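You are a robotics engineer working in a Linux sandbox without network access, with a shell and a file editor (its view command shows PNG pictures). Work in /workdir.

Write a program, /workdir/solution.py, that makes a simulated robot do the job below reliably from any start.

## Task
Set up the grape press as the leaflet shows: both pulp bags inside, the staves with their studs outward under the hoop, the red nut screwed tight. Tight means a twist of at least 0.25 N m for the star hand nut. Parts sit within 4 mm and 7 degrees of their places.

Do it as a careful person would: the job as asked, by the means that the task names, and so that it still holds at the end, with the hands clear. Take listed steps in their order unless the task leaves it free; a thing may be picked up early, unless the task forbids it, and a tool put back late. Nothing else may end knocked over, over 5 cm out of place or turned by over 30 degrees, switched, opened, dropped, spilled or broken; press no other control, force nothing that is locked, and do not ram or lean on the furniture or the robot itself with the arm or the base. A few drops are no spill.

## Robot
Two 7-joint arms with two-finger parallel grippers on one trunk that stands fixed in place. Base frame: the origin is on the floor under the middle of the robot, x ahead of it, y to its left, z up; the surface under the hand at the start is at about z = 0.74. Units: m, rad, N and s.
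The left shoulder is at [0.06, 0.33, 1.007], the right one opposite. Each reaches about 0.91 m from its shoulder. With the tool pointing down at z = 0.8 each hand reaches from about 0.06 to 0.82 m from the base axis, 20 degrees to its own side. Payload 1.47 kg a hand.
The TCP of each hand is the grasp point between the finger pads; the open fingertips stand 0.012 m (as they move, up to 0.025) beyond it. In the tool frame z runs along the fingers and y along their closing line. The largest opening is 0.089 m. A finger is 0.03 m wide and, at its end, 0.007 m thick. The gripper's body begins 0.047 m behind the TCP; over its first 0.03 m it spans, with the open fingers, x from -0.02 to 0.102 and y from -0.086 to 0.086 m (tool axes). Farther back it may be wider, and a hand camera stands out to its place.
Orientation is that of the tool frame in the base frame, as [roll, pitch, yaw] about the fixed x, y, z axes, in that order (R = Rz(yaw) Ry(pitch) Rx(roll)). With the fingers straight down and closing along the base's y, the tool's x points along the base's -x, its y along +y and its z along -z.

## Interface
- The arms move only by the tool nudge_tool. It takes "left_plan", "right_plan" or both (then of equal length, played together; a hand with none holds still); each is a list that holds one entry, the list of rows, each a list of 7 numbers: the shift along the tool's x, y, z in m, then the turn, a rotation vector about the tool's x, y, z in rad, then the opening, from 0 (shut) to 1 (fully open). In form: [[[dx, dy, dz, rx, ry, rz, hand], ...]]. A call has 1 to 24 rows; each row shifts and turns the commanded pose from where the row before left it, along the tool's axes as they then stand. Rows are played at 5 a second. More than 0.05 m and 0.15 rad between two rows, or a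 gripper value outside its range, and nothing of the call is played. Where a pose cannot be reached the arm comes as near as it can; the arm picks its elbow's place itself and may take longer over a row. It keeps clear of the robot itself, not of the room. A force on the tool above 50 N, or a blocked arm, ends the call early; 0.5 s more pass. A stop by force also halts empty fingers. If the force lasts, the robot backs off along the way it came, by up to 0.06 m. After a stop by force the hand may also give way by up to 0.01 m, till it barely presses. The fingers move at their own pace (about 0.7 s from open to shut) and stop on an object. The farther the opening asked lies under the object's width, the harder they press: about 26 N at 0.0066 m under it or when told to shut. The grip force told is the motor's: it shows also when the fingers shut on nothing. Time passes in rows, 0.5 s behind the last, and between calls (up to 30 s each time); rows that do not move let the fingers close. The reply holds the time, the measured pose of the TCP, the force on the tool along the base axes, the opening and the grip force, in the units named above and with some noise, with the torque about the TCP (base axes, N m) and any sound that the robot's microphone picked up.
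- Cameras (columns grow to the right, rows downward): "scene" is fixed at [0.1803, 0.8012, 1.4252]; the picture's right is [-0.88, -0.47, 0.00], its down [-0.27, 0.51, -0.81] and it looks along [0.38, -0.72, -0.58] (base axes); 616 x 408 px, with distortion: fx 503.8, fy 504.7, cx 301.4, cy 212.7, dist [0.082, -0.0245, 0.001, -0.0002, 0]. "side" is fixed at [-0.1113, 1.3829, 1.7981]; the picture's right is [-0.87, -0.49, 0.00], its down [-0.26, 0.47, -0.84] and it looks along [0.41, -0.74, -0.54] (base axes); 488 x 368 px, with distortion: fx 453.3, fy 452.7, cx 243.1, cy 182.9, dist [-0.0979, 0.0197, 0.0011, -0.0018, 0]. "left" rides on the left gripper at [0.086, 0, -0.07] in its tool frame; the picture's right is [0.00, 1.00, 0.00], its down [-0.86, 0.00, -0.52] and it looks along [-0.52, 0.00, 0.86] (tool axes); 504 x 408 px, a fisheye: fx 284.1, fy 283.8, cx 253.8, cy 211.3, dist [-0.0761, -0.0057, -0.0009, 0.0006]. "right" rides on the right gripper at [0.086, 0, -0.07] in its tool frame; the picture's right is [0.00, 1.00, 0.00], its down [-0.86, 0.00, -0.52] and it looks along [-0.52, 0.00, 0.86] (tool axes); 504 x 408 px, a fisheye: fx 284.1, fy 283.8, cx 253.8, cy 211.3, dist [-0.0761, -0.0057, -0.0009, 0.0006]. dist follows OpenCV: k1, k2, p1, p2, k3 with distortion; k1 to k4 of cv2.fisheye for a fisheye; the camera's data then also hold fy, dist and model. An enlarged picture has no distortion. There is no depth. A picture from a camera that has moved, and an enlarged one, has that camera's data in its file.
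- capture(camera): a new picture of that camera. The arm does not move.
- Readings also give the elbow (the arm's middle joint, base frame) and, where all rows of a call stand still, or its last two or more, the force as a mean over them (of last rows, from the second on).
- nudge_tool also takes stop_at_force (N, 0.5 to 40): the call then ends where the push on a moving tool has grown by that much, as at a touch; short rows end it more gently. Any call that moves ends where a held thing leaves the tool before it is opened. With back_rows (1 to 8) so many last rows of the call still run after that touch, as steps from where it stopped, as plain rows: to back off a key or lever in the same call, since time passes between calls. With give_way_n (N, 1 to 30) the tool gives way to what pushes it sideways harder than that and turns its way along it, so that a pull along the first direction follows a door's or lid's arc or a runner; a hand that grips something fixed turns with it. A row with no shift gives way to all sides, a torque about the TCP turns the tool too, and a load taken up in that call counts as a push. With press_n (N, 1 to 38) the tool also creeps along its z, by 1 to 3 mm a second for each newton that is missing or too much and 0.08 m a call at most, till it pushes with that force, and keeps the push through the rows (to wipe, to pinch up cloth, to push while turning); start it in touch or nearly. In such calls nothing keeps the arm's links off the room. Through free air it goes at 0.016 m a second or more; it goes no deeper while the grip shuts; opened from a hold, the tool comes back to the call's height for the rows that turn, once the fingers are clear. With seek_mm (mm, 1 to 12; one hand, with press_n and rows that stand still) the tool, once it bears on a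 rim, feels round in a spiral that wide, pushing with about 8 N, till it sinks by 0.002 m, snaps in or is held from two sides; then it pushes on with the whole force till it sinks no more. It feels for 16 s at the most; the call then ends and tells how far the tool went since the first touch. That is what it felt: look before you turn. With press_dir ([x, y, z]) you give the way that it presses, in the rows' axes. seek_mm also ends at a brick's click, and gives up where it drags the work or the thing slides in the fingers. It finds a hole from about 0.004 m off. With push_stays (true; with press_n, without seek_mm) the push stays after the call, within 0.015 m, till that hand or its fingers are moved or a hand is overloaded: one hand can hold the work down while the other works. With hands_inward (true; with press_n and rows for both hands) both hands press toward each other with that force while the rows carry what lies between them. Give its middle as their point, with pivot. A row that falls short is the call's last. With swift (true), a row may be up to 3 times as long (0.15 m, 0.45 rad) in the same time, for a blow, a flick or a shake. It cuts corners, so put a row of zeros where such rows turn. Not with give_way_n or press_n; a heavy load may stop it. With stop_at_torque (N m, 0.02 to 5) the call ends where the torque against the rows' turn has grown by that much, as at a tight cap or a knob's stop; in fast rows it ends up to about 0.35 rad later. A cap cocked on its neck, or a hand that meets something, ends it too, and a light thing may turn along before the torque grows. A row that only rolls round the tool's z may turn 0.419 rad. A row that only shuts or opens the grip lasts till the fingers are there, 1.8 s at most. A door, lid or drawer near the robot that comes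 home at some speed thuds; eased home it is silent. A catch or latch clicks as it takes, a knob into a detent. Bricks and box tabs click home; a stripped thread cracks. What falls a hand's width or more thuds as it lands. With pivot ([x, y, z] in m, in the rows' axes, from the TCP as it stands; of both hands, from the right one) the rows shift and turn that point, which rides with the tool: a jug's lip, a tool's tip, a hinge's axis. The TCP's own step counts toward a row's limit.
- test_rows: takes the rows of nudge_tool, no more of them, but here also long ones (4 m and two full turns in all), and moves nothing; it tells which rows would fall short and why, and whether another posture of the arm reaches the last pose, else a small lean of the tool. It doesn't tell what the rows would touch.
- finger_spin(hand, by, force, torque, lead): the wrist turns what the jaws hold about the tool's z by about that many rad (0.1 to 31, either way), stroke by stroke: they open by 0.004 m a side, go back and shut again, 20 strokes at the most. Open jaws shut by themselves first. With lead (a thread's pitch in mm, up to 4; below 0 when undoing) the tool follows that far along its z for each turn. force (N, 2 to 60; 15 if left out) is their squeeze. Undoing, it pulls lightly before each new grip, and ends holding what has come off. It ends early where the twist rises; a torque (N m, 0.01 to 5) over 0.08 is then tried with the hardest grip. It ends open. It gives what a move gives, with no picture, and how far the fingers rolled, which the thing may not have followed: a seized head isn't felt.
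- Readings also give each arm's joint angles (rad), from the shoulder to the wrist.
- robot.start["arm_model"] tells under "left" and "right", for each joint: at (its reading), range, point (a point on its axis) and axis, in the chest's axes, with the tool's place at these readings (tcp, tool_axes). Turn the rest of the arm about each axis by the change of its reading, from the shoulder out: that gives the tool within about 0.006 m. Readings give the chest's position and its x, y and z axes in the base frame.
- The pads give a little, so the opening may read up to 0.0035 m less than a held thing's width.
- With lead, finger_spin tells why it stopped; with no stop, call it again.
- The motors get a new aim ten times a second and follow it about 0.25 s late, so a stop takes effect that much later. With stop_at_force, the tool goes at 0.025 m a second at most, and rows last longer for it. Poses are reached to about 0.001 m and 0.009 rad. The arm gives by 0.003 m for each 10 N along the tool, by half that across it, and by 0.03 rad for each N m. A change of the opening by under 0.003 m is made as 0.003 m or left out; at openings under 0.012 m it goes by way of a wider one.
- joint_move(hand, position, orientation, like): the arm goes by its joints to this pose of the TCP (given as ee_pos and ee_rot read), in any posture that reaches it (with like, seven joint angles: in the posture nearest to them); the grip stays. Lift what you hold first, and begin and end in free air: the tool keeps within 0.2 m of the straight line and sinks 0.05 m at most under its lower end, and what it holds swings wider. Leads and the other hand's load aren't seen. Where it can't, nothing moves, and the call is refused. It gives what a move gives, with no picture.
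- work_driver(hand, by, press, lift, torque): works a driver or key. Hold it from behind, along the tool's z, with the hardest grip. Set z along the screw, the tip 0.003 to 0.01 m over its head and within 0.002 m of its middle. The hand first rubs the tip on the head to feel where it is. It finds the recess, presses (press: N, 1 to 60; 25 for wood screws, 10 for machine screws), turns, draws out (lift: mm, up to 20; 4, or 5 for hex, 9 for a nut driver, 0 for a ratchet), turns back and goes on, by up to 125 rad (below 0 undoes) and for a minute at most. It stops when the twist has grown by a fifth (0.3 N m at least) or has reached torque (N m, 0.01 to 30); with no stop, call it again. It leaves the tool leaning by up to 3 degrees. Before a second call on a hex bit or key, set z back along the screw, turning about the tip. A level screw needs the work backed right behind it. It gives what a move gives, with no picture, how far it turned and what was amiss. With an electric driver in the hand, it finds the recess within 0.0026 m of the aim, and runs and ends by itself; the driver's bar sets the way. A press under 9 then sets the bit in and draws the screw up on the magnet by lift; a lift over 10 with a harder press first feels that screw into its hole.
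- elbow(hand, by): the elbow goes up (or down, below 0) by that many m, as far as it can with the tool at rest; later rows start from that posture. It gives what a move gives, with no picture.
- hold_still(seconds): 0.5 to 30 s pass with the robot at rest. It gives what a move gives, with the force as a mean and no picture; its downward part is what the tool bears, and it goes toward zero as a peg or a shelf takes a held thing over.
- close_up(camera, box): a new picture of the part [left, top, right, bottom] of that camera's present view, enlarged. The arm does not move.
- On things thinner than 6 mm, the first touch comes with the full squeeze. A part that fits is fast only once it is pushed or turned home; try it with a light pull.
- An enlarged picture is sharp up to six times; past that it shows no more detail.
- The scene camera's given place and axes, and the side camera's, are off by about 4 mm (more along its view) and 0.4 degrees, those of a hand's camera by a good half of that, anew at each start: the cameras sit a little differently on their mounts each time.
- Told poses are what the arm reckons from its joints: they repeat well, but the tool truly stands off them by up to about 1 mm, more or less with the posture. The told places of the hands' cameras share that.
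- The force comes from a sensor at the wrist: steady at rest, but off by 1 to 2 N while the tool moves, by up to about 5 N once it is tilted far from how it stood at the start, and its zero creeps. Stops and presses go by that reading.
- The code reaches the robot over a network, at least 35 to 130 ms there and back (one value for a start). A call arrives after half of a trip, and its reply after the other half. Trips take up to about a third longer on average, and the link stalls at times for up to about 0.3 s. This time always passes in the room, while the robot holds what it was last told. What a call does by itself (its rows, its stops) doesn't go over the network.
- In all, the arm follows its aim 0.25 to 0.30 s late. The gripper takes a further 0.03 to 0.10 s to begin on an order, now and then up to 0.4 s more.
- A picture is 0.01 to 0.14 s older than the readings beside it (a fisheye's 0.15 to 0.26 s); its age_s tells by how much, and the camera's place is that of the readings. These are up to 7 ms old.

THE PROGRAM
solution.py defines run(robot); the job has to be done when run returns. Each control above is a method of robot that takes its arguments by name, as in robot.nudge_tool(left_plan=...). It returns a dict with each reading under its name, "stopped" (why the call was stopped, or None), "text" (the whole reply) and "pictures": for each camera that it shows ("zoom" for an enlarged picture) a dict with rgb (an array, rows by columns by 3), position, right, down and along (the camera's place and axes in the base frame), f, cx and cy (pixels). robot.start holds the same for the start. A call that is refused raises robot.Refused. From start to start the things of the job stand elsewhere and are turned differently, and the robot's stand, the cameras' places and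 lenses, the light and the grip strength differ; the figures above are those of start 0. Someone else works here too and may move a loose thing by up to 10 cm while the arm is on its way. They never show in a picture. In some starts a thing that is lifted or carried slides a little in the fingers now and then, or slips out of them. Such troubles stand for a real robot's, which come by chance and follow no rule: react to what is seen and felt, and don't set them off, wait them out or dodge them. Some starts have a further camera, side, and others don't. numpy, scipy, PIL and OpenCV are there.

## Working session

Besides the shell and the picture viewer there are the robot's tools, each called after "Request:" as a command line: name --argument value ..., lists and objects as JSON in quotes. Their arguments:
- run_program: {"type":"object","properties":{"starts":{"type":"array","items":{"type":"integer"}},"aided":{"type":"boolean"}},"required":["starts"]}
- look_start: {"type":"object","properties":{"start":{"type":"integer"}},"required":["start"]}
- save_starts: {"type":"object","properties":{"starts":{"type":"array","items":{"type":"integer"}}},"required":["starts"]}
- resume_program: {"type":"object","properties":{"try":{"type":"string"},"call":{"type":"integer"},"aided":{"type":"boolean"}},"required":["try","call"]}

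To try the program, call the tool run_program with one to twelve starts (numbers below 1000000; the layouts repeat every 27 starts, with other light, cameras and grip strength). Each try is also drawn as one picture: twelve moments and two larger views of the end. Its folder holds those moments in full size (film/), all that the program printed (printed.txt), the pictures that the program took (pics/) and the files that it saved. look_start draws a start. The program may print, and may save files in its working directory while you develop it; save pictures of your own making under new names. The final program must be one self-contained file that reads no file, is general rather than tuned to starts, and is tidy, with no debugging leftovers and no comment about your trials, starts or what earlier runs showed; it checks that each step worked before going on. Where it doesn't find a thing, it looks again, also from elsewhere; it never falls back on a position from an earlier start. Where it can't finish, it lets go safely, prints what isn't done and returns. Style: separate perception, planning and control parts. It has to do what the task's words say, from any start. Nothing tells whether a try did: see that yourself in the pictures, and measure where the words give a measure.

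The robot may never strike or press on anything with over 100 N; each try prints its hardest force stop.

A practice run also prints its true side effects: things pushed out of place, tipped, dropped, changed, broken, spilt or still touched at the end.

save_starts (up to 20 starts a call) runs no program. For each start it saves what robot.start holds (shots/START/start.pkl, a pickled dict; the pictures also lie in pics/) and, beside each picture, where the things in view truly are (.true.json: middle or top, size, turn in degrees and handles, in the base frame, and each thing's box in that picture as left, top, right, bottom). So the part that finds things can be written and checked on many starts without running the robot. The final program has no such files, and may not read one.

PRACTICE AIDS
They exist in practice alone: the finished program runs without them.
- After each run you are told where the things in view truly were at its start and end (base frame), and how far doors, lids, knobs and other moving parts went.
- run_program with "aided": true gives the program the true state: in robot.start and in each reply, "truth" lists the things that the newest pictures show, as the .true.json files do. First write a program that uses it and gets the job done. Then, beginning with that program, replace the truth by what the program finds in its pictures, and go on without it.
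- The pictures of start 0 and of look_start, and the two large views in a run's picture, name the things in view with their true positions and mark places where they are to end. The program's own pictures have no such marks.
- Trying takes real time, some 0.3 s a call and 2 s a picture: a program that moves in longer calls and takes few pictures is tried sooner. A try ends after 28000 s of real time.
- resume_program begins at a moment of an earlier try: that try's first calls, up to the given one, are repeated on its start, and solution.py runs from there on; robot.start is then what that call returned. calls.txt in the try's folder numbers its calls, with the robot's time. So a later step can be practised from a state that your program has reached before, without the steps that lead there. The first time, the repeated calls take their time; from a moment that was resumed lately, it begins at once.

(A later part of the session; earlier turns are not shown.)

```bash
cd /workdir && cat src/f_plan2.py
```

```text
# ------------------------------------------------------------------------------- grasps

# `gap` is the opening and `taking` the tool in the part's frame as the fingers come;
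# `holding` is the tool once they have shut.
Grasp = collections.namedtuple("Grasp", "cost width gap taking holding")

APPROACH = 0.05
MOST_LEAN = 50 * DEG
NUT_BETWEEN_WINGS, NUT_ACROSS, BAG_OVER_ROUND = 0.041, 0.044, 0.084
BAG_FLAT_DOWN = 1


def degrees(*values):
    return np.array(values) * DEG


def grasp_with(cost, width, taking, holding):
    return Grasp(cost, width, min(width + 0.016 + width / 8, FULL_GAP), taking, holding)


def roll_of(grasp):
    return norm(turn_of(inverse(grasp.taking) @ grasp.holding))


def pinch(point, heading, pitch, width, cost=0.0, roll=0.0, frame=np.eye(4)):
    """The grasp with the fingertips on either side of a point; the upright through it runs up the pads."""
    tips = frame @ tool_pose(point, heading, pitch)
    back = shift(0.008 * np.clip(pitch / (20 * DEG), -1, 1), 0, -fingertip(width))
    cost += (pitch / (30 * DEG)) ** 2 + (roll / (9 * DEG)) ** 2
    return grasp_with(cost, width, tips @ shift(z=-0.01) @ spin(x=roll) @ shift(z=0.01) @ back, tips @ back)


def bag_grasp(side, way, lean):
    """The pads on a bag's flat and round side, toward one end and leaning out, clear of the spindle."""
    tips = tool_pose((0, side * (0.009 + 0.0155 * np.cos(lean)), 0.030), way * np.pi / 2, -lean * side * way)
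    return grasp_with(((lean - 19 * DEG) / (7 * DEG)) ** 2, BAG_THICKNESS, *2 * [tips @ shift(z=-fingertip(BAG_THICKNESS))])


def stave_grasp(side, pitch):
    """The pads on the top of a stave's faces, the camera on one side."""
    tips = tool_pose([0, side * 0.009 * np.sin(pitch), STAVE_HEIGHT - 0.014 + 0.008 * abs(np.sin(pitch))], side * np.pi / 2, pitch)
    return grasp_with((pitch / (14 * DEG)) ** 2, STAVE_THICKNESS, *2 * [tips @ shift(z=-fingertip(STAVE_THICKNESS))])


@functools.cache
def exact_grasps(kind):
    """Grasps with which a part can be put into its place."""
    around, pitches = np.arange(24) * 15 * DEG, degrees(0, 8, -8, 16, -16, 24, -24)
    if kind == "bag":
        return [bag_grasp(*how) for how in itertools.product((1, -1), (1, -1), degrees(13, 16, 20, 26, 32))]
    if kind == "stave":
        return [stave_grasp(*how) for how in itertools.product((1, -1), [*pitches, 30 * DEG])]
    if kind == "hoop":
        return [pinch((0, side * HANDLE_RADIUS, 0.017 + 0.008 * abs(np.sin(pitch))), heading, pitch, HANDLE_WIDTH)
                for side, heading, pitch in itertools.product((1, -1), (0, np.pi), pitches[:5])]
    if kind == "nut":
        return [pinch((0, 0, 0.008), heading, 0, NUT_BETWEEN_WINGS) for heading in degrees(45, 135, 225, 315)]
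    low, width = {"plate": (0.022, 2 * HUB_RADIUS), "washer": (0.003, 2 * WASHER_RADIUS)}[kind]
    return [pinch((0, 0, low + 0.008 * abs(np.sin(pitch))), heading, pitch, width)
            for heading, pitch in itertools.product(around, pitches)]


def four_sides(middle, width, height, lows):
    """The four ways to lie that turns about a frame's x give a part: for each a frame under the part's middle,
    its width along that frame's y, and how low the fingertips may go."""
    sizes = (width, height)
    return [(middle @ spin(x=k * np.pi / 2) @ shift(z=-sizes[1 - k % 2] / 2), sizes[k % 2], lows[k % 2]) for k in range(4)]


SIDES = {
    "stave": four_sides(shift(z=STAVE_HEIGHT / 2) @ spin(y=-np.pi / 2), STAVE_WIDTH, STAVE_THICKNESS,
                        [(0.002, 0.0045), (0.006, 0.013, 0.018)]),
    "bag": four_sides(shift(z=BAG_HEIGHT / 2) @ spin(z=np.pi / 2), BAG_THICKNESS, BAG_HEIGHT, [(0.019, 0.029), (0.008, 0.017)]),
    "nut": four_sides(shift(z=WING_MIDDLE) @ spin(z=np.pi / 4) @ spin(y=-np.pi / 2), NUT_ACROSS, NUT_ACROSS, 2 * [(0.013, 0.022)])
    + [(shift(z=NUT_HEIGHT) @ spin(z=k * np.pi / 4) @ spin(x=np.pi), (2 * WING_RADIUS, NUT_BETWEEN_WINGS)[k % 2], (0.002, 0.005))
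       for k in range(4)],
}


def side_grasps(kind, alongs, pitches, rolls):
    """Grasps across a part that lies on any of its sides."""
    return [pinch((along, 0, low + 0.0075 * abs(np.sin(pitch))), heading, pitch, width, depth + abs(along) / 0.03, roll, frame)
            for frame, width, lows in SIDES[kind] for depth, low in enumerate(lows)
            for along, heading, pitch, roll in itertools.product(alongs, (0, np.pi), pitches, rolls)]


@functools.cache
def rough_grasps(kind):
    """Grasps that will do to bring a part to a better spot; it may rock into line with the pads."""
    around, pitches = np.arange(24) * 15 * DEG, np.arange(-70, 71, 10) * DEG
    rolls = degrees(0, 6, -6, 12, -12, 18, -18, 24, -24, 30, -30)
    if kind == "stave":
        return side_grasps(kind, (0, 0.015, -0.015, 0.03, -0.03, 0.04, -0.04), np.arange(-105, 106, 7.5) * DEG, degrees(0, 20, -20))
    if kind == "bag":
        grasps = side_grasps(kind, (0, 0.015, -0.015, 0.025, -0.025, 0.033, -0.033), pitches[2:-2], rolls[:7])
        return [g for g in grasps if clearance(place(g.holding, [[0, 0, fingertip(g.width) - 0.011]]), SOLIDS[kind]) < 0] + [
            pinch((0, 0, 0.0138 + 0.0075 * abs(np.sin(pitch))), heading, pitch, BAG_OVER_ROUND, 8, 0, SIDES[kind][BAG_FLAT_DOWN][0])
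            for heading, pitch in itertools.product(degrees(90, 270), np.arange(-48, 49, 4) * DEG)]
    if kind == "hoop":
        return [pinch((0, side * HANDLE_RADIUS, 0.020), heading, pitch, HANDLE_WIDTH)
                for side, heading, pitch in itertools.product((1, -1), (0, np.pi), pitches[3:-3])]
    sides, lows, rolls = {
        "plate": ([(h, 2 * HUB_RADIUS, 0) for h in around], (0.024,), rolls[:1]),
        "washer": ([(h, 2 * WASHER_RADIUS, 0) for h in around], (0.003, 0.005), rolls[:3]),
        "nut": ([(h, NUT_BETWEEN_WINGS, 0) for h in degrees(45, 135, 225, 315)]
                + [(h, 2 * WING_RADIUS, 1) for h in degrees(0, 90, 180, 270)], (0.008, 0.013), rolls[:7]),
    }[kind]
    grasps = [pinch((0, 0, low + 0.004 * abs(np.sin(pitch))), heading, pitch, width, cost + depth, roll)
              for (heading, width, cost), (depth, low), pitch, roll in itertools.product(sides, enumerate(lows), pitches, rolls)]
    return grasps + (side_grasps(kind, (0,), np.arange(-45, 46, 7.5) * DEG, rolls[:5]) if kind == "nut" else [])


def strain(hand, tool):
    """How awkward a pose is for an arm; infinite where it is out of reach."""
    lean = np.arccos(np.clip(-tool[2, 2], -1, 1))
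    if lean > MOST_LEAN or not reachable(hand, tool):
        return np.inf
    spare = slack(hand, tool)
    return (twist_of(hand, tool) / 2.2) ** 2 + max(60 * (0.025 - spare), 25 * (spare - 0.31), 0) + (lean / (30 * DEG)) ** 2


def taking_cost(hand, part, grasp):
    """The strain of a grasp, and more for each time that one like it has failed."""
    tool = part.pose @ grasp.taking
    if abs((part.pose @ grasp.holding)[2, 1]) > np.sin(MOST_LEAN):
        return np.inf
    return strain(hand, tool) + 4 * sum(norm((tool - other)[:3] * (1, 1, 1, 20)) < 0.4 for other in part.missed_from)


def snag(cloth, tool, gap):
    """How much cloth, in cubic centimetres, may lie where the fingers pass and close."""
    x, y, z = place(inverse(tool), cloth).T
    return ((np.abs(x) < 0.018) & (np.abs(y) < gap / 2 + 0.004) & (z < fingertip(gap) + 0.002)).sum() * (100 * CLOTH_CELL) ** 3


def fitted(part, grasp, solids):
    """The grasp, with the fingers less wide if that is safer; None where there is no room for it."""
    tool = part.pose @ grasp.taking
    if room(tool, grasp.width, solids) > 0.0008 and room(tool, grasp.width, solids, (0.03, 0.06, 0.1), UP) > 0.004:
        for cost, gap in ((0, grasp.gap), (1.5, (grasp.gap + grasp.width) / 2)):
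            risk = snag(part.cloth, tool, gap)
            if risk < 0.7 and room(tool, gap, solids + part.solids(), (0, 0.02, APPROACH)) > 0.0015:
                return grasp._replace(cost=grasp.cost + cost + 5 * risk, gap=gap)
    return None


# --------------------------------------------------------------------------------- ways

# `taker`, if any, is the grasp and the tool pose with which the other hand takes the part at the goal;
# `track`, if any, is the tool poses of a push.
Way = collections.namedtuple("Way", "cost hand grasp goal taker track", defaults=[None, None])

LOOK_SWING, LOOK_HEIGHT = 7 * DEG, 0.012


def can_leave(goal, grasp, solids):
    return room(goal @ grasp.holding, grasp.width + 0.003, solids, (0, 0.02, 0.05), UP) > 0.0008


def easiest_ends(hand, grasp, goals, limit=np.inf):
    """Those of the goals, given with their costs, to which an arm can bring a part; the easiest first."""
    ends = [(cost + strain(hand, goal @ grasp.holding), goal) for cost, goal in goals]
    return sorted((end for end in ends if end[0] < limit), key=lambda end: end[0])[:12]


def plan_way(part, grasps, goals, solids):
    """The easiest way for one arm to take a part to one of the goals(hand, grasp), given with their costs; or None."""
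    takes = [(grasp.cost + taking_cost(hand, part, grasp), hand, grasp) for hand in HANDS for grasp in grasps]
    best = None
    for cost, hand, grasp in sorted(takes, key=lambda take: take[0]):
        limit = np.inf if best is None else best.cost - 0.3
        if cost >= limit:
            break
        ends = easiest_ends(hand, grasp, goals(hand, grasp), limit - cost)
        fit = fitted(part, grasp, solids) if ends else None
        if fit is not None:
            cost += fit.cost - grasp.cost
            best = next((Way(cost + more, hand, fit, goal) for more, goal in ends
                         if cost + more < limit and can_leave(goal, grasp, solids)), best)
    return best


def socket_entry(hand, socket, lean):
    """The stave at the mouth of its socket, its top leaning toward the shoulder by `lean`."""
    away = spin(z=outward(hand, socket[:3, 3]))[:3, 0]
    return turned(moved(socket, SOCKET_DEPTH * UP), np.cross(away, UP) * lean)


def look_pose(entry, grasp):
    """Above the socket, with the stave's foot swung outward, clear of its neighbours."""
    return turned(moved(entry @ grasp, LOOK_HEIGHT * UP), -entry[:3, 1] * LOOK_SWING)


def stave_ways(stave, socket):
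    """The ways that the arms reach to take a stave to the mouth of a socket, the easiest first."""
    ways = []
    for hand, grasp in itertools.product(HANDS, exact_grasps("stave")):
        taking = taking_cost(hand, stave, grasp)
        for lean in degrees(0, 1, 2, 3, 4, 5) if taking < np.inf else ():
            entry = socket_entry(hand, socket, lean)
            tool = entry @ grasp.holding
            if reachable(hand, tool):
                cost = (grasp.cost + 0.3 * taking + (lean / (1.7 * DEG)) ** 2 + (twist_of(hand, tool) / 2.5) ** 2
                        + 0.4 * (hand == "right") + 100 * max(0.012 - slack(hand, tool), 0))
                ways.append(Way(cost, hand, grasp, entry))
                break
    return sorted(ways, key=lambda way: way.cost)


def next_stave(staves, sockets, count):
    """The stave to set next and the number of its socket, one of the first few. One that is not known to stand goes first;
    the others are shared out so that all are easy to bring."""
    for stave in staves:
        if stave.is_disturbed or tilt_of(stave.pose) > 15 * DEG:
            return stave, 0
    ways = [[(stave_ways(stave, socket) + [Way(40, "left", None, None)])[0] for stave in staves] for socket in sockets]
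    order = 0.001 * np.outer(np.arange(len(sockets)), np.arange(len(staves)))
    pairs = list(zip(*linear_sum_assignment(np.array([[way.cost for way in row] for row in ways]) - order)))
    row, column = max(pairs[:count], key=lambda pair: ways[pair[0]][pair[1]].hand == "right")
    return staves[column], row


def seats(kind, press, taken):
    """The poses in which a part is where the leaflet shows it; the nut at the top of the thread."""
    if kind == "bag":
        return [pocket_pose(press, side) for side in (0, 1)
                if all(norm(pocket_pose(press, side)[:3, 3] - pose[:3, 3]) > 0.02 for pose in taken)]
    height = SPINDLE_TOP if kind == "nut" else seat_height(kind)
    return [press @ shift(z=height) @ spin(z=a) for a in np.arange(0, 360, 180 if kind == "hoop" else 30) * DEG]


def is_seated(part, press):
    errors = [inverse(seat) @ part.pose for seat in seats(part.kind, press, [])]
    return any(norm(error[:3, 3]) < 0.0035 and (tilt_of(error) if part.kind in RIMS else norm(turn_of(error))) < 5 * DEG
               for error in errors)


def plan_exact(part, goals, solids):
    """A way that takes a part straight to one of its goals, or None."""
    if part.kind == "stave":
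        for way in stave_ways(part, goals[0]):
            grasp = fitted(part, way.grasp, solids)
            if grasp and room(look_pose(way.goal, grasp.holding), STAVE_THICKNESS, solids, (0, 0.04), UP) > 0.002:
                return way._replace(grasp=grasp)
    elif tilt_of(part.pose) < 6 * DEG:
        return plan_way(part, exact_grasps(part.kind), lambda hand, grasp: [(0, goal) for goal in goals], solids)
    return None


# ------------------------------------------------------------- by way of the free table

def grounded(kind, pose):
    return moved(pose, (TABLE_Z - place(pose, CORNERS[kind])[:, 2].min()) * UP)


def sunk(part, solids):
    """The pose in which a part first touches one of the solids if it sinks straight down."""
    body = np.vstack([solid.surface(0.008) for solid in part.solids()])
    drop = next((drop for drop in np.arange(0, 0.4, 0.005) if clearance(body - drop * UP, solids) < 0.006), 0.0)
    return moved(part.pose, -drop * UP)


def table_spots(kind, attitude, press, solids, rating):
    """Free poses on the table before the board for a part in an attitude, each with its cost, which is
    what rating(part) gives. Spots toward the robot's middle come first; for staves, a little toward the rack."""
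    part, spots = Part(kind, attitude), []
    nearest, handiest = BOARD_X[0] - 0.035 - 0.6 * part.radius(), 0.14 * (kind == "stave") - press[1, 3] / 2
    places = itertools.product((0, 0.07), np.arange(-0.30, 0.37, 0.06))
    for back, y in sorted(places, key=lambda at: 3 * at[0] + abs(at[1] - handiest)):
        for yaw in np.arange(0, 360, 30) * DEG:
            there = Part(kind, grounded(kind, press @ shift(nearest - back, y) @ spin(z=yaw) @ shift(*-part.middle()) @ attitude))
            if clearance(np.vstack([s.surface(0.015) for s in there.solids()]) + 0.03 * UP, solids) > 0.02:
                spots.append((rating(there), there.pose))
        if sum(cost < np.inf for cost, _ in spots) > 12:
            break
    return [spot for spot in spots if spot[0] < np.inf]


def leaning_less(kind, spots, grasp):
    """Those spots that the tool's lean allows; a small part may be tipped a little to spare the lean."""
    lean = norm(lean_and_heading(spots[0][1] @ grasp.holding)[0]) if spots else np.inf
    if kind not in ("washer", "nut") or lean < MOST_LEAN - 10 * DEG:
        return spots if lean < MOST_LEAN else []
    return [(cost + 10 * tip, grounded(kind, turned(pose, -unit(lean_and_heading(pose @ grasp.holding)[0]) * tip)))
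            for cost, pose in spots for tip in degrees(0, 10, 20) if lean - tip < MOST_LEAN and (tip < 15 * DEG or pose[2, 2] > 0.5)]


def standing_spots(kind, press, goals, solids):
    """Spots on the table where a part can stand, and from where it can go to a goal if any are given."""
    def onward(there):
        if not goals or kind in ("plate", "washer"):
            return 0.0
        way = plan_exact(there, goals, solids)
        return np.inf if way is None else way.cost

    return table_spots(kind, np.eye(4), press, solids, onward)


def lying_spots(kind, press, solids):
    """For each side of a part, spots on the table where it can lie so that it is easily stood up."""
    def awkwardness(there):
        turn = bearing(-there.pose[:3, 2]) - outward(nearer_hand(there.middle()), there.middle())
        return np.inf if np.cos(turn) < 0.3 else 1 - np.cos(turn)

    return [table_spots(kind, spin(*turn_of(inverse(frame))), press, solids, awkwardness)
            for frame, _, _ in SIDES.get(kind, ()) if abs(frame[2, 2]) < 0.5]


def ends_on_table(kind, spot_sets):
    """The goals(hand, grasp) that some sets of spots offer, each set for one attitude."""
    return lambda hand, grasp: [end for spots in spot_sets for end in leaning_less(kind, spots, grasp)]


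def plan_standing(part, press, goals, solids):
    """A way to stand a part on the table where it is easier to bring to a goal; or None."""
    grasps = rough_grasps(part.kind) + (exact_grasps("stave") if part.kind == "stave" else [])
    return plan_way(part, grasps, ends_on_table(part.kind, [standing_spots(part.kind, press, goals, solids)]), solids)


def plan_lying(part, press, solids):
    """A way to lay a part on its side on the table, where it is easier to stand up; or None."""
    return plan_way(part, rough_grasps(part.kind), ends_on_table(part.kind, lying_spots(part.kind, press, solids)), solids)


def plan_clearing(part, press, solids):
    """A way to bring a part from the board to the free table just as it lies; or None."""
    if place(inverse(press), part.middle())[0] < BOARD_X[0] - 0.01:
        return None
    spots = table_spots(part.kind, spin(*turn_of(part.pose)), press, solids, lambda there: 0.0)
    return plan_way(part, rough_grasps(part.kind), ends_on_table(part.kind, [spots]), solids)


def meetings(hand, grasp, press, solids):
    """Where a bag that is held by its top and its bottom can pass to the other hand, both tools leaning alike:
    (cost, the bag's pose, the other hand's grasp and its tool pose)."""
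    giver, found = [s.at(grasp.holding) for s in gripper_solids(grasp.width)], []
    middle = shift(BOARD_X[0] - 0.08, 0, 0.13)
    for flip, side, way in itertools.product((np.eye(4), shift(z=BAG_HEIGHT) @ spin(x=np.pi)), (1, -1), (1, -1)):
        other = bag_grasp(side, way, 20 * DEG)
        tool = flip @ other.taking
        down, across = unit(grasp.holding[:3, 2] + tool[:3, 2]), unit(grasp.holding[:3, 2] - tool[:3, 2]) * SIDE[hand]
        turn = Rotation.from_matrix([np.cross(across, down), -across, -down]).as_rotvec()
        pose = shift(*(press @ middle)[:3, 3] * (1, 0, 1)) @ spin(*turn) @ shift(z=-BAG_HEIGHT / 2)
        cost = strain(other_hand(hand), pose @ tool)
        if cost < np.inf and tool[1, 3] * grasp.holding[1, 3] < 0:
            spare = room(tool, other.gap, giver, (0, APPROACH))
            if spare > 0.012 and min(room(pose @ t, FULL_GAP, solids) for t in (tool, grasp.holding)) > 0.01:
                found.append((cost + 200 * (0.03 - spare), pose, (other, pose @ tool)))
    return sorted(found, key=lambda meeting: meeting[0])


def plan_handover(part, press, solids):
    """A way to turn a bag that lies on its side upright between the two hands; or None."""
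    if part.kind != "bag":
        return None
    grasps = [grasp for grasp in rough_grasps("bag") if grasp.width == BAG_HEIGHT and roll_of(grasp) < 8 * DEG]
    way = plan_way(part, grasps, lambda hand, grasp: [m[:2] for m in meetings(hand, grasp, press, solids)], solids)
    return way and way._replace(taker=next(taker for _, pose, taker in meetings(way.hand, way.grasp, press, solids)
                                           if np.allclose(pose, way.goal)))


def plan_staging(part, press, goals, solids):
    """The next move that brings a part nearer to standing handily on the free table; or None."""
    return (plan_standing(part, press, goals, solids) or plan_handover(part, press, solids)
            or plan_lying(part, press, solids) or plan_clearing(part, press, solids))


def shoves(part):
    """Ways in which shut fingers can slide or turn a part where it lies:
    the point they push at, the direction, and the poses that the part goes through."""
    middle, shares = part.middle(), np.linspace(0, 1, 5)
    axis = spin(z=bearing(part.pose[:3, 2 if part.kind == "stave" else 1]))[:3, 0]

    def extent(way):
        return ((part.corners() - middle) @ way).max()

    for quarter in range(4):
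        way = place(spin(z=quarter * np.pi / 2), axis)
        contact = middle - extent(-way) * way
        for distance in (0.03, 0.06, 0.1):
            yield contact, way, [moved(part.pose, t * distance * way) for t in shares]
        for end, angle in itertools.product((axis, -axis), degrees(25, 40, 55)) if quarter % 2 and part.radius() > 0.045 else ():
            turn, pivot = np.cross(end, way) * angle, middle - 0.45 * extent(-end) * end
            yield (contact + 0.7 * extent(end) * end, place(spin(*turn / 2), way),
                   [turned(part.pose, t * turn, pivot) for t in shares])


def pusher(hand, part, contact, way, poses, solids):
    """The tool poses with which a hand does a shove, from just before the part on; or None."""
    tips = place(shift(z=fingertip(0)), [[x, y, 0] for x in pair(0.0155) for y in pair(0.007)])
    track = [place(pose @ inverse(part.pose), contact * (1, 1, 0) + part.corners()[:, 2].min() * UP) for pose in poses]
    far = max(track, key=lambda point: norm(point - SHOULDER[hand]))
    for lift, lean, twist in itertools.product((0.003, 0.006), degrees(0, 20, 35, 48, 58), degrees(90, -90, 0, 60, -60, 30, -30)):
        axes = tool_pose((0, 0, 0), outward(hand, far), lean) @ spin(z=-twist)
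        corners = place(axes, tips)
        nose, lowest = corners[np.argmax(corners @ (way - 0.1 * UP))], corners[:, 2].min()
        tools = [moved(axes, point - nose * (1, 1, 0) + (lift - lowest) * UP) for point in [track[0] - 0.015 * way] + track]
        if (nose[2] - lowest < 0.013 and all(reachable(hand, tool) for tool in tools)
                and room(tools[0], 0, solids + part.solids(), (0, 0.03, 0.06, 0.1), UP) > 0.0015
                and min(room(tool, 0, solids) for tool in tools[1:]) > 0.0015):
            return tools
    return None


def plan_push(part, press, goals, solids):
    """A push that leaves a part where a hand can take it; or None. The way's grasp holds the
    tool before the push, and `track` all its poses."""
    ways = []
    for contact, way, poses in shoves(part):
        there = Part(part.kind, poses[-1])
        there.cloth, body = part.cloth, np.vstack([s.surface(0.012) for s in Part(part.kind, np.eye(4)).solids()])
        if min(clearance(place(pose, body) + 0.005 * UP, solids) for pose in poses[1:]) < -0.001:
            continue
        hand = nearer_hand(part.middle())
        tools = pusher(hand, part, contact, way, poses, solids)
        onward = tools and plan_way(there, rough_grasps(part.kind), lambda hand, grasp: [(0, there.pose)], solids)
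        if onward:
            start = inverse(part.pose) @ tools[0]
            ways.append(Way(onward.cost + 30 * norm((tools[-1] - tools[0])[:3, 3]), hand, Grasp(0, 0, 0, start, start),
                            there.pose, track=tools))
    return min(ways, key=lambda way: way.cost, default=None)


def plan_leaving(kind, hand, grasp, press, goals, solids):
    """A free spot on the table for a part that is in the hand, standing if it can be; or None."""
    for spot_sets in ([standing_spots(kind, press, goals, solids)], lying_spots(kind, press, solids)):
        for _, spot in easiest_ends(hand, grasp, ends_on_table(kind, spot_sets)(hand, grasp)):
            if can_leave(spot, grasp, solids):
                return spot
    return None


def three_stands(point, solids):
    """A hand, and three tool poses from which it sees what lies round a point from well apart."""
    choices = [(hand, [view_pose(hand, point, 0.27, solids, 0, *how) for how in degrees((pitch, -17), (between, 0), (pitch, 17))])
               for hand in HANDS for pitch, between in ((15, 43), (22, -6)) if hand == nearer_hand(point) or abs(point[1]) < 0.1]
    return min(choices, key=lambda choice: (max(slack(choice[0], stand) for stand in choice[1]) > 0.38,
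                                            choice[0] != nearer_hand(point)))


def search_points(point, press):
    """Where to look for something that fell at a point: there first, then farther and farther round."""
    points = [point] + [point + way for radius, count in ((0.11, 6), (0.22, 12)) for way in circle(radius, 0, count)]
    on_table = [at for at in place(inverse(press), points) if TABLE_X[0] < at[0] < BOARD_X[1] + 0.05 and abs(at[1]) < TABLE_Y[1]]
    return [place(press, [x, y, 0.025]) for x, y, _ in on_table]
```

```bash
cd /workdir && cat src/g_control.py src/d_see3.py
```

```text
# ======================================================================================
# Control
# ======================================================================================

LONGEST_STEP, WIDEST_TURN, MOST_ROWS = 0.048, 0.145, 24


class Link:
    """The robot, and its newest readings."""

    def __init__(self, robot):
        self.robot, self.readings, self.at_rest = robot, robot.start, True

    def call(self, control, **arguments):
        reply = getattr(self.robot, control)(**arguments)
        self.readings = {**self.readings, **reply}
        return reply

    def rest(self):
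        """Pictures and forces lag behind a move."""
        if not self.at_rest:
            self.call("hold_still", seconds=0.5)
            self.at_rest = True


class Arm:
    """One arm with its gripper and its camera."""

    def __init__(self, link, name):
        self.link, self.name = link, name
        self.aim = self.pose
        self.opening = min(self.gap / FULL_GAP, 1.0)
        self.held, self.grasp, self.held_gap = None, None, 0.0
        self.lens = Camera(link.readings["pictures"][name])
        self.mount = inverse(self.pose) @ self.lens.pose
        self.mount_error, self.cast = np.eye(4), np.zeros(2)
        self.bias = np.eye(4)  # from where things are believed to be to where this arm finds them

    # ------------------------------------------------------------------------ readings

    def read(self, what):
        return np.array(self.link.readings[f"{self.name}_{what}"], float)

    @property
    def pose(self):
        return shift(*self.read("ee_pos")) @ spin(*Rotation.from_euler("xyz", self.read("ee_rot")).as_rotvec())

    @property
    def gap(self):
        return float(self.read("finger_gap"))

    @property
    def force(self):
        return self.read("force")

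    def held_pose(self):
        return self.pose @ inverse(self.grasp)

    def solids(self):
        return [s.at(self.pose) for s in gripper_solids(self.gap)[:8]]

    # ------------------------------------------------------------------------ pictures

    def view(self, control, **arguments):
        self.link.rest()
        pictures = self.link.call(control, camera=self.name, **arguments)["pictures"]
        return View(pictures["zoom" if control == "close_up" else self.name], self.mount_error, self.cast)

    def glance(self):
        return self.view("capture")

    def zoom(self, points, margin):
        """An enlarged picture of the points and `margin` round them."""
        camera = self.lens.at(self.pose @ self.mount @ self.mount_error)
        pixels = camera.project(points)
        pad = margin * camera.focal[0] / norm(np.mean(points, 0) - camera.pose[:3, 3])
        half = np.clip((pixels.max(0) - pixels.min(0)).max() / 2 + pad, 42, 150)
        middle = np.clip((pixels.max(0) + pixels.min(0)) / 2, half, camera.size - half - 1)
        return self.view("close_up", box=[int(v) for v in (*(middle - half), *(middle + half))])

    # --------------------------------------------------------------------------- moves

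    def rows_to(self, poses, step):
        """The rows from the commanded pose through these poses, each with the pose it ends at."""
        rows, at = [], self.aim
        for pose in poses:
            travel, turn = pose[:3, 3] - at[:3, 3], turn_of(inverse(at) @ pose)
            count = int(max(norm(travel) / step, norm(turn) / WIDEST_TURN) - 1e-6) + 1
            for _ in range(max(count, 1)):
                row = [*(travel / count @ at[:3, :3]), *(turn / count)]
                at = at @ offset(row)
                rows.append(([float(v) for v in row] + [float(self.opening)], at))
        return rows

    def play(self, poses, step=LONGEST_STEP, rest=False, **options):
        """Moves through the poses. Gives None, or why the robot stopped early."""
        rows = self.rows_to(list(poses) + 2 * rest * [poses[-1]], step)
        stopped = None
        while rows and not stopped:
            now, rows = rows[:MOST_ROWS], rows[MOST_ROWS:]
            stopped = self.link.call("nudge_tool", **{f"{self.name}_plan": [[row for row, _ in now]]}, **options)["stopped"]
            self.aim = self.nearest_to_tool([self.aim] + [pose for _, pose in now]) if stopped else now[-1][1]
            if stopped and "as much as was asked" not in stopped: print("   STOP", stopped)  # dbg
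            self.link.at_rest = rest and not stopped
            self.check_hold()
        error = inverse(self.aim) @ self.pose
        if options.get("press_n") or norm(error[:3, 3]) > 0.006 or norm(turn_of(error)) > 0.04:
            if not options.get("press_n"): print("   RESYNC", (error[:3, 3] * 1000).round(1), turn_of(error).round(3), self.read("joint angles"))  # dbg
            self.aim = self.pose
        return stopped

    def nearest_to_tool(self, path):
        """The pose on the path where the tool has got to: there a stop leaves the commanded pose."""
        tool = self.pose
        between = [moved(a, t * (b[:3, 3] - a[:3, 3])) @ spin(*t * turn_of(inverse(a) @ b))
                   for a, b in zip(path, path[1:]) for t in np.linspace(0, 1, 21)]
        return min(between, key=lambda p: norm(p[:3, 3] - tool[:3, 3]) + 0.03 * norm(p[:3, :3] - tool[:3, :3]))

    def check_hold(self):
        if self.held is not None and self.gap < 0.55 * self.held_gap:
            raise Setback(f"the {self.let_go().kind} slips out of the fingers")

    def let_go(self):
        """Notes that the part in the hand is free from here on, and gives it."""
        part, part.pose, part.is_disturbed = self.held, self.held_pose(), True
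        self.held = None
        return part

    def move(self, pose, **options):
        return self.play([pose], **options)

    def move_by(self, by, **options):
        return self.move(moved(self.aim, by), **options)

    def travel(self, goal, rest=False):
        """Goes to a pose in free air, over everything on the table."""
        hanging = gripper_points(self.gap)
        if self.held is not None:
            hanging = np.vstack([hanging, place(inverse(self.grasp), CORNERS[self.held.kind])])
        for attempt in range(3):
            if attempt == 2:
                self.unwind()
            elif attempt or abs(swivel(self.name, self.pose, self.read("elbow"))) > 30 * DEG:
                s0, t0 = swivel(self.name, self.pose, self.read("elbow")), self.link.readings["time_s"]  # dbg
                self.link.call("elbow", hand=self.name, by=0.2)
                print("   elbow", attempt, round(s0 / DEG), round(swivel(self.name, self.pose, self.read("elbow")) / DEG), self.link.readings["time_s"] - t0, ((self.pose - self.aim)[:3, 3] * 1000).round(1))  # dbg
            up, across, down = route(self.name, self.aim, goal, hanging)
            if not self.play(up + up[-1:] + across + across[-1:] + down, rest=rest):
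                if norm(self.pose[:3, 3] - goal[:3, 3]) < 0.006:
                    return
        raise Trouble(f"the {self.name} arm does not get to {goal[:3, 3].round(3)}")

    def unwind(self):
        """Rises well above the table and takes up the usual posture, where the wrist has turned over."""
        high = moved(self.aim, max(1.08 - self.aim[2, 3], 0) * UP)
        self.move(within_reach(self.name, high))
        self.swing_to(within_reach(self.name, tool_pose(self.aim[:3, 3], outward(self.name, self.aim[:3, 3]))))

    def swing_to(self, goal):
        """Goes by the joints, into the elbow-up posture; only well above the table."""
        self.link.call("joint_move", hand=self.name, position=goal[:3, 3].tolist(),
                       orientation=Rotation.from_matrix(goal[:3, :3]).as_euler("xyz").tolist(),
                       like=[float(angle) for angle in posture(self.name, goal)])
        self.aim, self.link.at_rest = goal, False

    def centre(self, point, target, tolerance=0.0004):
        """Corrects by the readings till a point of the tool frame is over the target."""
        for _ in range(2):
            error = (target - place(self.pose, point)) * (1, 1, 0)
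            if norm(error) > tolerance:
                self.move_by(error)

    def open_to(self, gap):
        self.opening = float(np.clip(gap / FULL_GAP, 0, 1))

    def set_gap(self, gap):
        self.open_to(gap)
        self.move(self.aim)

    def grip(self, part, grasp, least, most):
        """Shuts the fingers; tells whether they hold something of the expected width."""
        self.set_gap(0.0)
        if least <= self.gap <= most:
            self.held, self.grasp, self.held_gap = part, grasp, self.gap
        print("   grip", part.kind, self.gap, self.read("grip_force"), self.force)  # dbg
        return self.held is not None

    def release(self, wider):
        """Opens the fingers by that much more."""
        self.let_go()
        self.set_gap(self.gap + wider)

    def screw(self, by, torque):
        """Turns the nut between the fingers, and ends open. Gives how far, and whether the torque was reached."""
        self.held = None
        reply = self.link.call("finger_spin", hand=self.name, by=by, force=15, torque=torque,
                               lead=np.sign(by) * THREAD_PITCH * 1000)
        self.aim, self.link.at_rest = self.pose, False
        self.open_to(self.gap)
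        if reply["stopped"]: print("   SPIN", reply["stopped"])  # dbg
        return np.sign(by) * abs(reply["fingers rolled"]), "torque" in (reply["stopped"] or "")


# -------------------------------------------------------------------------- loose parts

APPARENT_AREA = {"bag": 0.0035, "plate": 0.0085, "washer": 0.00065, "nut": 0.0011}


def landing(view, pixel, height, supports):
    """The point on a pixel's line of sight that is a height above the mat, or above one of the supports."""
    points = np.linspace(view.pose[:3, 3], view.on_level(pixel, MAT_Z + height), 150)
    is_borne = np.any([s.distance(points - height * UP) < 0.003 for s in supports] + [np.arange(150) == 149], 0)
    return points[is_borne.argmax()]


def spot(views, kind, press, ignored, supports):
    """Where wide views show patches of a kind's colour and size, the likeliest first."""
    found = []
    for view in views:
        for outline in blobs(view, kind, ignored):
            point = landing(view, outline.mean(0), CORNERS[kind][:, 2].max() / 2, supports)
            sight = point - view.pose[:3, 3]
            area = cv2.contourArea(outline) * (norm(sight) / view.focal[0]) ** 2
            doubt = abs(np.log(area / APPARENT_AREA[kind])) + 1 + unit(sight)[2]
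            x, y, _ = place(inverse(press), point)
            if doubt < 1.0 and TABLE_X[0] < x < TABLE_X[1] and abs(y) < TABLE_Y[1]:
                found.append((doubt, point))
    points = []
    for _, point in sorted(found, key=lambda one: one[0]):
        if all(norm(point - other) > 0.04 for other in points):
            points.append(point)
    return points


def rough_poses(views, kind, press, ignored, supports):
    """Where a part of this kind may lie, by wide views, the likeliest first."""
    if kind == "hoop":
        return [pose for pose in [find_hoop(views, press, ignored)] if pose is not None]
    return [shift(*point - CORNERS[kind][:, 2].max() / 2 * UP) for point in spot(views, kind, press, ignored, supports)]


def attitudes(kind):
    """Ways in which a part may lie, to start a fit from."""
    turns, eighths = ([spin(z=a) for a in np.arange(count) * 2 * np.pi / count] for count in (4, 8))
    if kind == "bag":
        return eighths + [turn @ spin(y=tip) for turn in eighths[:4] for tip in (np.pi / 2, -np.pi / 2)]
    if kind == "plate":
        return [np.eye(4)] + [turn @ spin(y=tilt) for tilt, ways in ((8 * DEG, turns), (28 * DEG, eighths), (55 * DEG, eighths)) for turn in ways]
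    tilts = [np.eye(4)] + [turn @ spin(y=40 * DEG) @ inverse(turn) for turn in turns]
    on_edge = [turn @ spin(y=np.pi / 2) @ spin(z=np.pi / 4) for turn in eighths[:4]]
    return on_edge + (tilts if kind == "washer" else [tilt @ turn for tilt in tilts for turn in eighths[:2]])


CLOTH_CELL = 0.004


def cloth_mask(view, press):
    """Where a view shows the red cloth that lies on the table."""
    red = view.mask("pan") & ~covered(view, [cylinder(PAN_RADIUS + 0.006, 0, PAN_HEIGHT).at(press)])
    return cv2.morphologyEx(red.astype(np.uint8), cv2.MORPH_OPEN, np.ones((5, 5), np.uint8))


def cloth_beside(views, part, press):
    """The cells round a part that some view shows as cloth and none as free."""
    span = pair(part.radius() + 0.01)
    cells = np.vstack([level_grid(shift(*part.middle()[:2]), span, span, z, CLOTH_CELL).reshape(-1, 3)
                       for z in np.arange(TABLE_Z, part.corners()[:, 2].max() + 0.01, CLOTH_CELL)])
    is_red = np.array([view.sample(cloth_mask(view, press), cells) > 0.5 for view in views])
    cells, is_red = cells[is_red.any(0)], is_red[:, is_red.any(0)]
    is_free = np.any([~red & unhidden(view, cells, part.solids()) for view, red in zip(views, is_red)]
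                     + [solid.distance(cells) < 0.002 for solid in part.solids()], 0)
    return cells[~is_free]


def sight_part(view, part, press, ignored):
    """Lines of sight round the patch of the part's colour that is nearest to where it is expected."""
    expected = tuple(view.project(part.middle()))
    scale = norm(part.middle() - view.pose[:3, 3]) / view.focal[0]
    outlines = blobs(view, part.kind, ignored, 0.15 * APPARENT_AREA[part.kind] / scale ** 2)
    outline = max(outlines, key=lambda o: cv2.pointPolygonTest(o, expected, True), default=np.zeros((0, 2)))
    if part.kind != "nut":
        outline = outline[cv2.dilate(cloth_mask(view, press), np.ones((15, 15), np.uint8))[tuple(outline[:, ::-1].astype(int).T)] == 0]
    return free_rays(view, outline, ignored)


def meeting_point(sightings):
    """The point nearest to the middle lines of sight."""
    across = [np.eye(3) - np.outer(*2 * [unit(rays.max(0) + rays.min(0))]) for _, rays in sightings]
    return np.linalg.solve(sum(across), sum(a @ view.pose[:3, 3] for a, (view, _) in zip(across, sightings)))


def sightings_of(views, part, press, ignored, hiding):
    """Each view with its lines of sight that graze the part, not something before it; None if they are too few."""
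    sightings = [(view, sight_part(view, part, press, ignored)) for view in views]
    if min(len(rays) for _, rays in sightings) < 20:
        return None
    middle, kept = meeting_point(sightings), []
    for view, rays in sightings:
        eye = view.pose[:3, 3]
        kept.append((view, rays[unhidden(view, eye + rays * (rays @ (middle - eye))[:, None], hiding, 0.0025)]))
    return kept if min(len(rays) for _, rays in kept) >= 20 else None


RIMS = {"washer": [(WASHER_RADIUS, WASHER_HEIGHT), (HOLE_RADIUS, WASHER_HEIGHT)],
        "plate": [(PLATE_RADIUS, PLATE_DISC), (HOLE_RADIUS, PLATE_HEIGHT)]}


def rim_edges(view, kind, pose):
    """The upper rim and the hole of a round part, and as much of its lower rim as the view shows."""
    radius, eye = RIMS[kind][0][0], place(inverse(pose), view.pose[:3, 3])
    lower = circle_edges(radius, 0.002 * (kind == "plate"), 40, True)
    lower = lower[((eye - lower[:, :3]) * lower[:, :3]).sum(1) > 0.15 * radius * norm(eye)]
    return np.vstack([circle_edges(*rim, 50, True) for rim in RIMS[kind]] + [lower])


def telling_edges(view, kind, pose):
    """The edges by which a part is told in a view, each set with the image that shows it best."""
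    red, green, blue = np.moveaxis(view.rgb, 2, 0)
    if kind == "hoop":
        handles = np.vstack([box_edges(view, pose, handle, [0.002] * 3) for handle in HANDLES])
        return [(band_edges(view, pose), -40 * np.log(view.rgb.max(-1) + 5)), (handles, view.rgb)]
    if kind in RIMS:
        edges = rim_edges(view, kind, pose)
        return [(edges[unhidden(view, place(pose, edges[:, :3]), Part(kind, pose).solids()[1:])], view.rgb)]
    image = np.minimum(red, blue) - 0.5 * green if kind == "bag" else red - 1.3 * green
    return [(hull_edges(view, pose, PIECES[kind]), image)]


def trace_part(views, kind, pose, spread, doubt, hiding=(), frame=None):
    """A part's pose by its edges, from a guess within `doubt`; and the misfit."""
    sets = [(view, image, edges[unhidden(view, place(pose, edges[:, :3]), hiding)])
            for view in views for edges, image in telling_edges(view, kind, pose)]
    pose, share = fit_pose(*zip(*sets), pose, spread, reaches_for(views[0], pose[:3, 3], doubt), frame)
    return pose, 0.002 * (1 - share)


def refit(sightings, kind, pose, spread):
    """A part's pose, from a near guess; and the misfit. Shiny round parts are told by their edges."""
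    if kind not in RIMS:
        return fit_outline(sightings, PIECES[kind], pose, spread)
    return trace_part([view for view, _ in sightings], kind, pose, np.multiply(spread, [1, 1, 1, 1, 1, 0]),
                      0.0025 if kind == "washer" else 0.005)


def right_way_up(sightings, nut, spread, supports):
    """A nut looks much the same upside down; of the two poses, the one that fits and rests on something."""
    twins = [refit(sightings, "nut", nut @ shift(z=WING_MIDDLE) @ spin(x=a) @ shift(z=-WING_MIDDLE), spread) for a in (0, np.pi)]
    print("   twins", [(round(tilt_of(p) / DEG), round(m * 1000, 2), round(1000 * clearance(place(p, CORNERS["nut"]), supports), 1)) for p, m in twins])  # dbg
    return min(twins, key=lambda fit: fit[1] + 0.06 * abs(clearance(place(fit[0], CORNERS["nut"]), supports)))


def fit_part(sightings, kind, supports):
    """A loose part's pose from two close views; and the misfit."""
    middle, height, spread = meeting_point(sightings), CORNERS[kind][:, 2].max(), [0.02] * 3 + [0.6] * 3
    thinned = [(view, rays[::3]) for view, rays in sightings]
    starts = [shift(*middle) @ attitude @ shift(z=-height / 2) for attitude in attitudes(kind)]
    shapes = [PIECES[kind]] + (kind == "washer") * [[circle(WASHER_RADIUS, WASHER_HEIGHT)]]
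    first = spread[:3] + [0.1] * 3 if kind == "plate" else spread
    fits = sorted((fit_outline(thinned, shape, start, first, 14) for start in starts for shape in shapes), key=lambda fit: fit[1])
    poses = [pose if pose[2, 2] > 0 or kind == "nut" else pose @ shift(z=height) @ spin(x=np.pi) for pose, _ in fits]
    pose, misfit = min((refit(sightings, kind, pose, spread) for pose in poses[:10 if kind in RIMS else 2]),
                       key=lambda fit: fit[1])
    if kind == "nut":
        pose, misfit = right_way_up(sightings, pose, spread, supports)
    if tilt_of(pose) < 3.5 * DEG:
        pose = turned(pose, swing(pose[:3, 2], UP), place(pose, height * UP))
        pose, misfit = refit(sightings, kind, pose, [0.02, 0.02, 0.02, 0, 0, 0.6])
    return pose, misfit


def fit_hoop(views, press, ignored):
    """The pose of a hoop that lies about level, from two close views; and the misfit."""
    pose = find_hoop(views, press, ignored)
    if pose is None:
        return None, np.inf
    pose, misfit = trace_part(views, "hoop", pose, [0.005] * 3 + [0.05] * 3, 0.005)
    return levelled(pose) if tilt_of(pose) < 1.5 * DEG else pose, misfit


def fit_leaning(views, part, ignored, hiding):
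    """The pose of the hoop or the plate where it leans or rests on other things; and the misfit."""
    if part.kind == "hoop":
        images = [dark_lines(view, ignored, 0.014 * view.focal[0] / norm(part.middle() - view.pose[:3, 3])) for view in views]
        starts = [hoop_on(views, ring) for ring in find_rings(views, images, HOOP_RADIUS, part.middle())]
    else:
        starts = [ring @ shift(z=-PLATE_DISC) for ring in find_rings(views, [outlines_image(v) for v in views], PLATE_RADIUS, part.middle())]
    fits, spread = [], [0.008] * 3 + [0.15] * 3
    for start in starts:
        for doubt in (0.009, 0.004):
            fits.append(trace_part(views, part.kind, start, spread, doubt, hiding))
            start = fits[-1][0]
    return min(fits, key=lambda fit: fit[1])


WORST_MISFIT = {"bag": 0.0016, "hoop": 0.0012, "plate": 0.0011, "washer": 0.0013, "nut": 0.0009}
WORST_GLIMPSE = 0.0015


def recognise(views, part, press, ignored, hiding):
    """A loose part's pose from two close views of where it is expected; None if they don't show it."""
    if part.kind == "hoop":
        pose, misfit = fit_hoop(views, press, ignored)
    else:
        sightings = sightings_of(views, part, press, ignored, hiding)
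        supports = hiding + [s.at(press) for s in FIXTURES["table"] + FIXTURES["board"]]
        pose, misfit = fit_part(sightings, part.kind, supports) if sightings else (None, np.inf)
    if part.kind in ("hoop", "plate") and misfit > 0.7 * WORST_MISFIT[part.kind]:
        pose, misfit = min((pose, misfit), fit_leaning(views, part, ignored, hiding), key=lambda fit: fit[1])
    if pose is not None: print("   recognise", part.kind, pose[:3, 3].round(4), "yaw", round(bearing(pose[:, 0]) / DEG, 1), "tilt", round(tilt_of(pose) / DEG, 1), "mis", round(misfit * 1000, 2))  # dbg
    return pose if misfit < WORST_MISFIT[part.kind] else None


def see_offered(views, bag, press, hiding):
    """The pose of a bag that one hand holds out to the other, from the views of both."""
    sightings = sightings_of(views, bag, press, (), hiding)
    if sightings:
        pose, misfit = fit_outline(sightings, PIECES["bag"], bag.pose, [0.01, 0.01, 0.003, 0.01, 0.01, 0.2])
        print("   offered", ((inverse(bag.pose) @ pose)[:3, 3] * 1000).round(1), (turn_of(inverse(bag.pose) @ pose) / DEG).round(1), "mis", round(misfit * 1000, 2))  # dbg
        if misfit < WORST_MISFIT["bag"]:
            return pose
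    return bag.pose


def look_again(view, part, frame, spread, hiding, worst):
    """A part's pose from one more view; None if it is not about where it is believed to be."""
    fits = [trace_part([view], part.kind, part.pose, spread, doubt, hiding, frame) for doubt in (0.002, 0.006)]
    pose, misfit = min(fits, key=lambda fit: fit[1])
    change = inverse(frame) @ pose @ inverse(part.pose) @ frame  # dbg
    print("   again", part.kind, (change[:3, 3] * 1000).round(1), (turn_of(change) / DEG).round(1), "mis", round(misfit * 1000, 2))  # dbg
    return pose if misfit < worst else None
```

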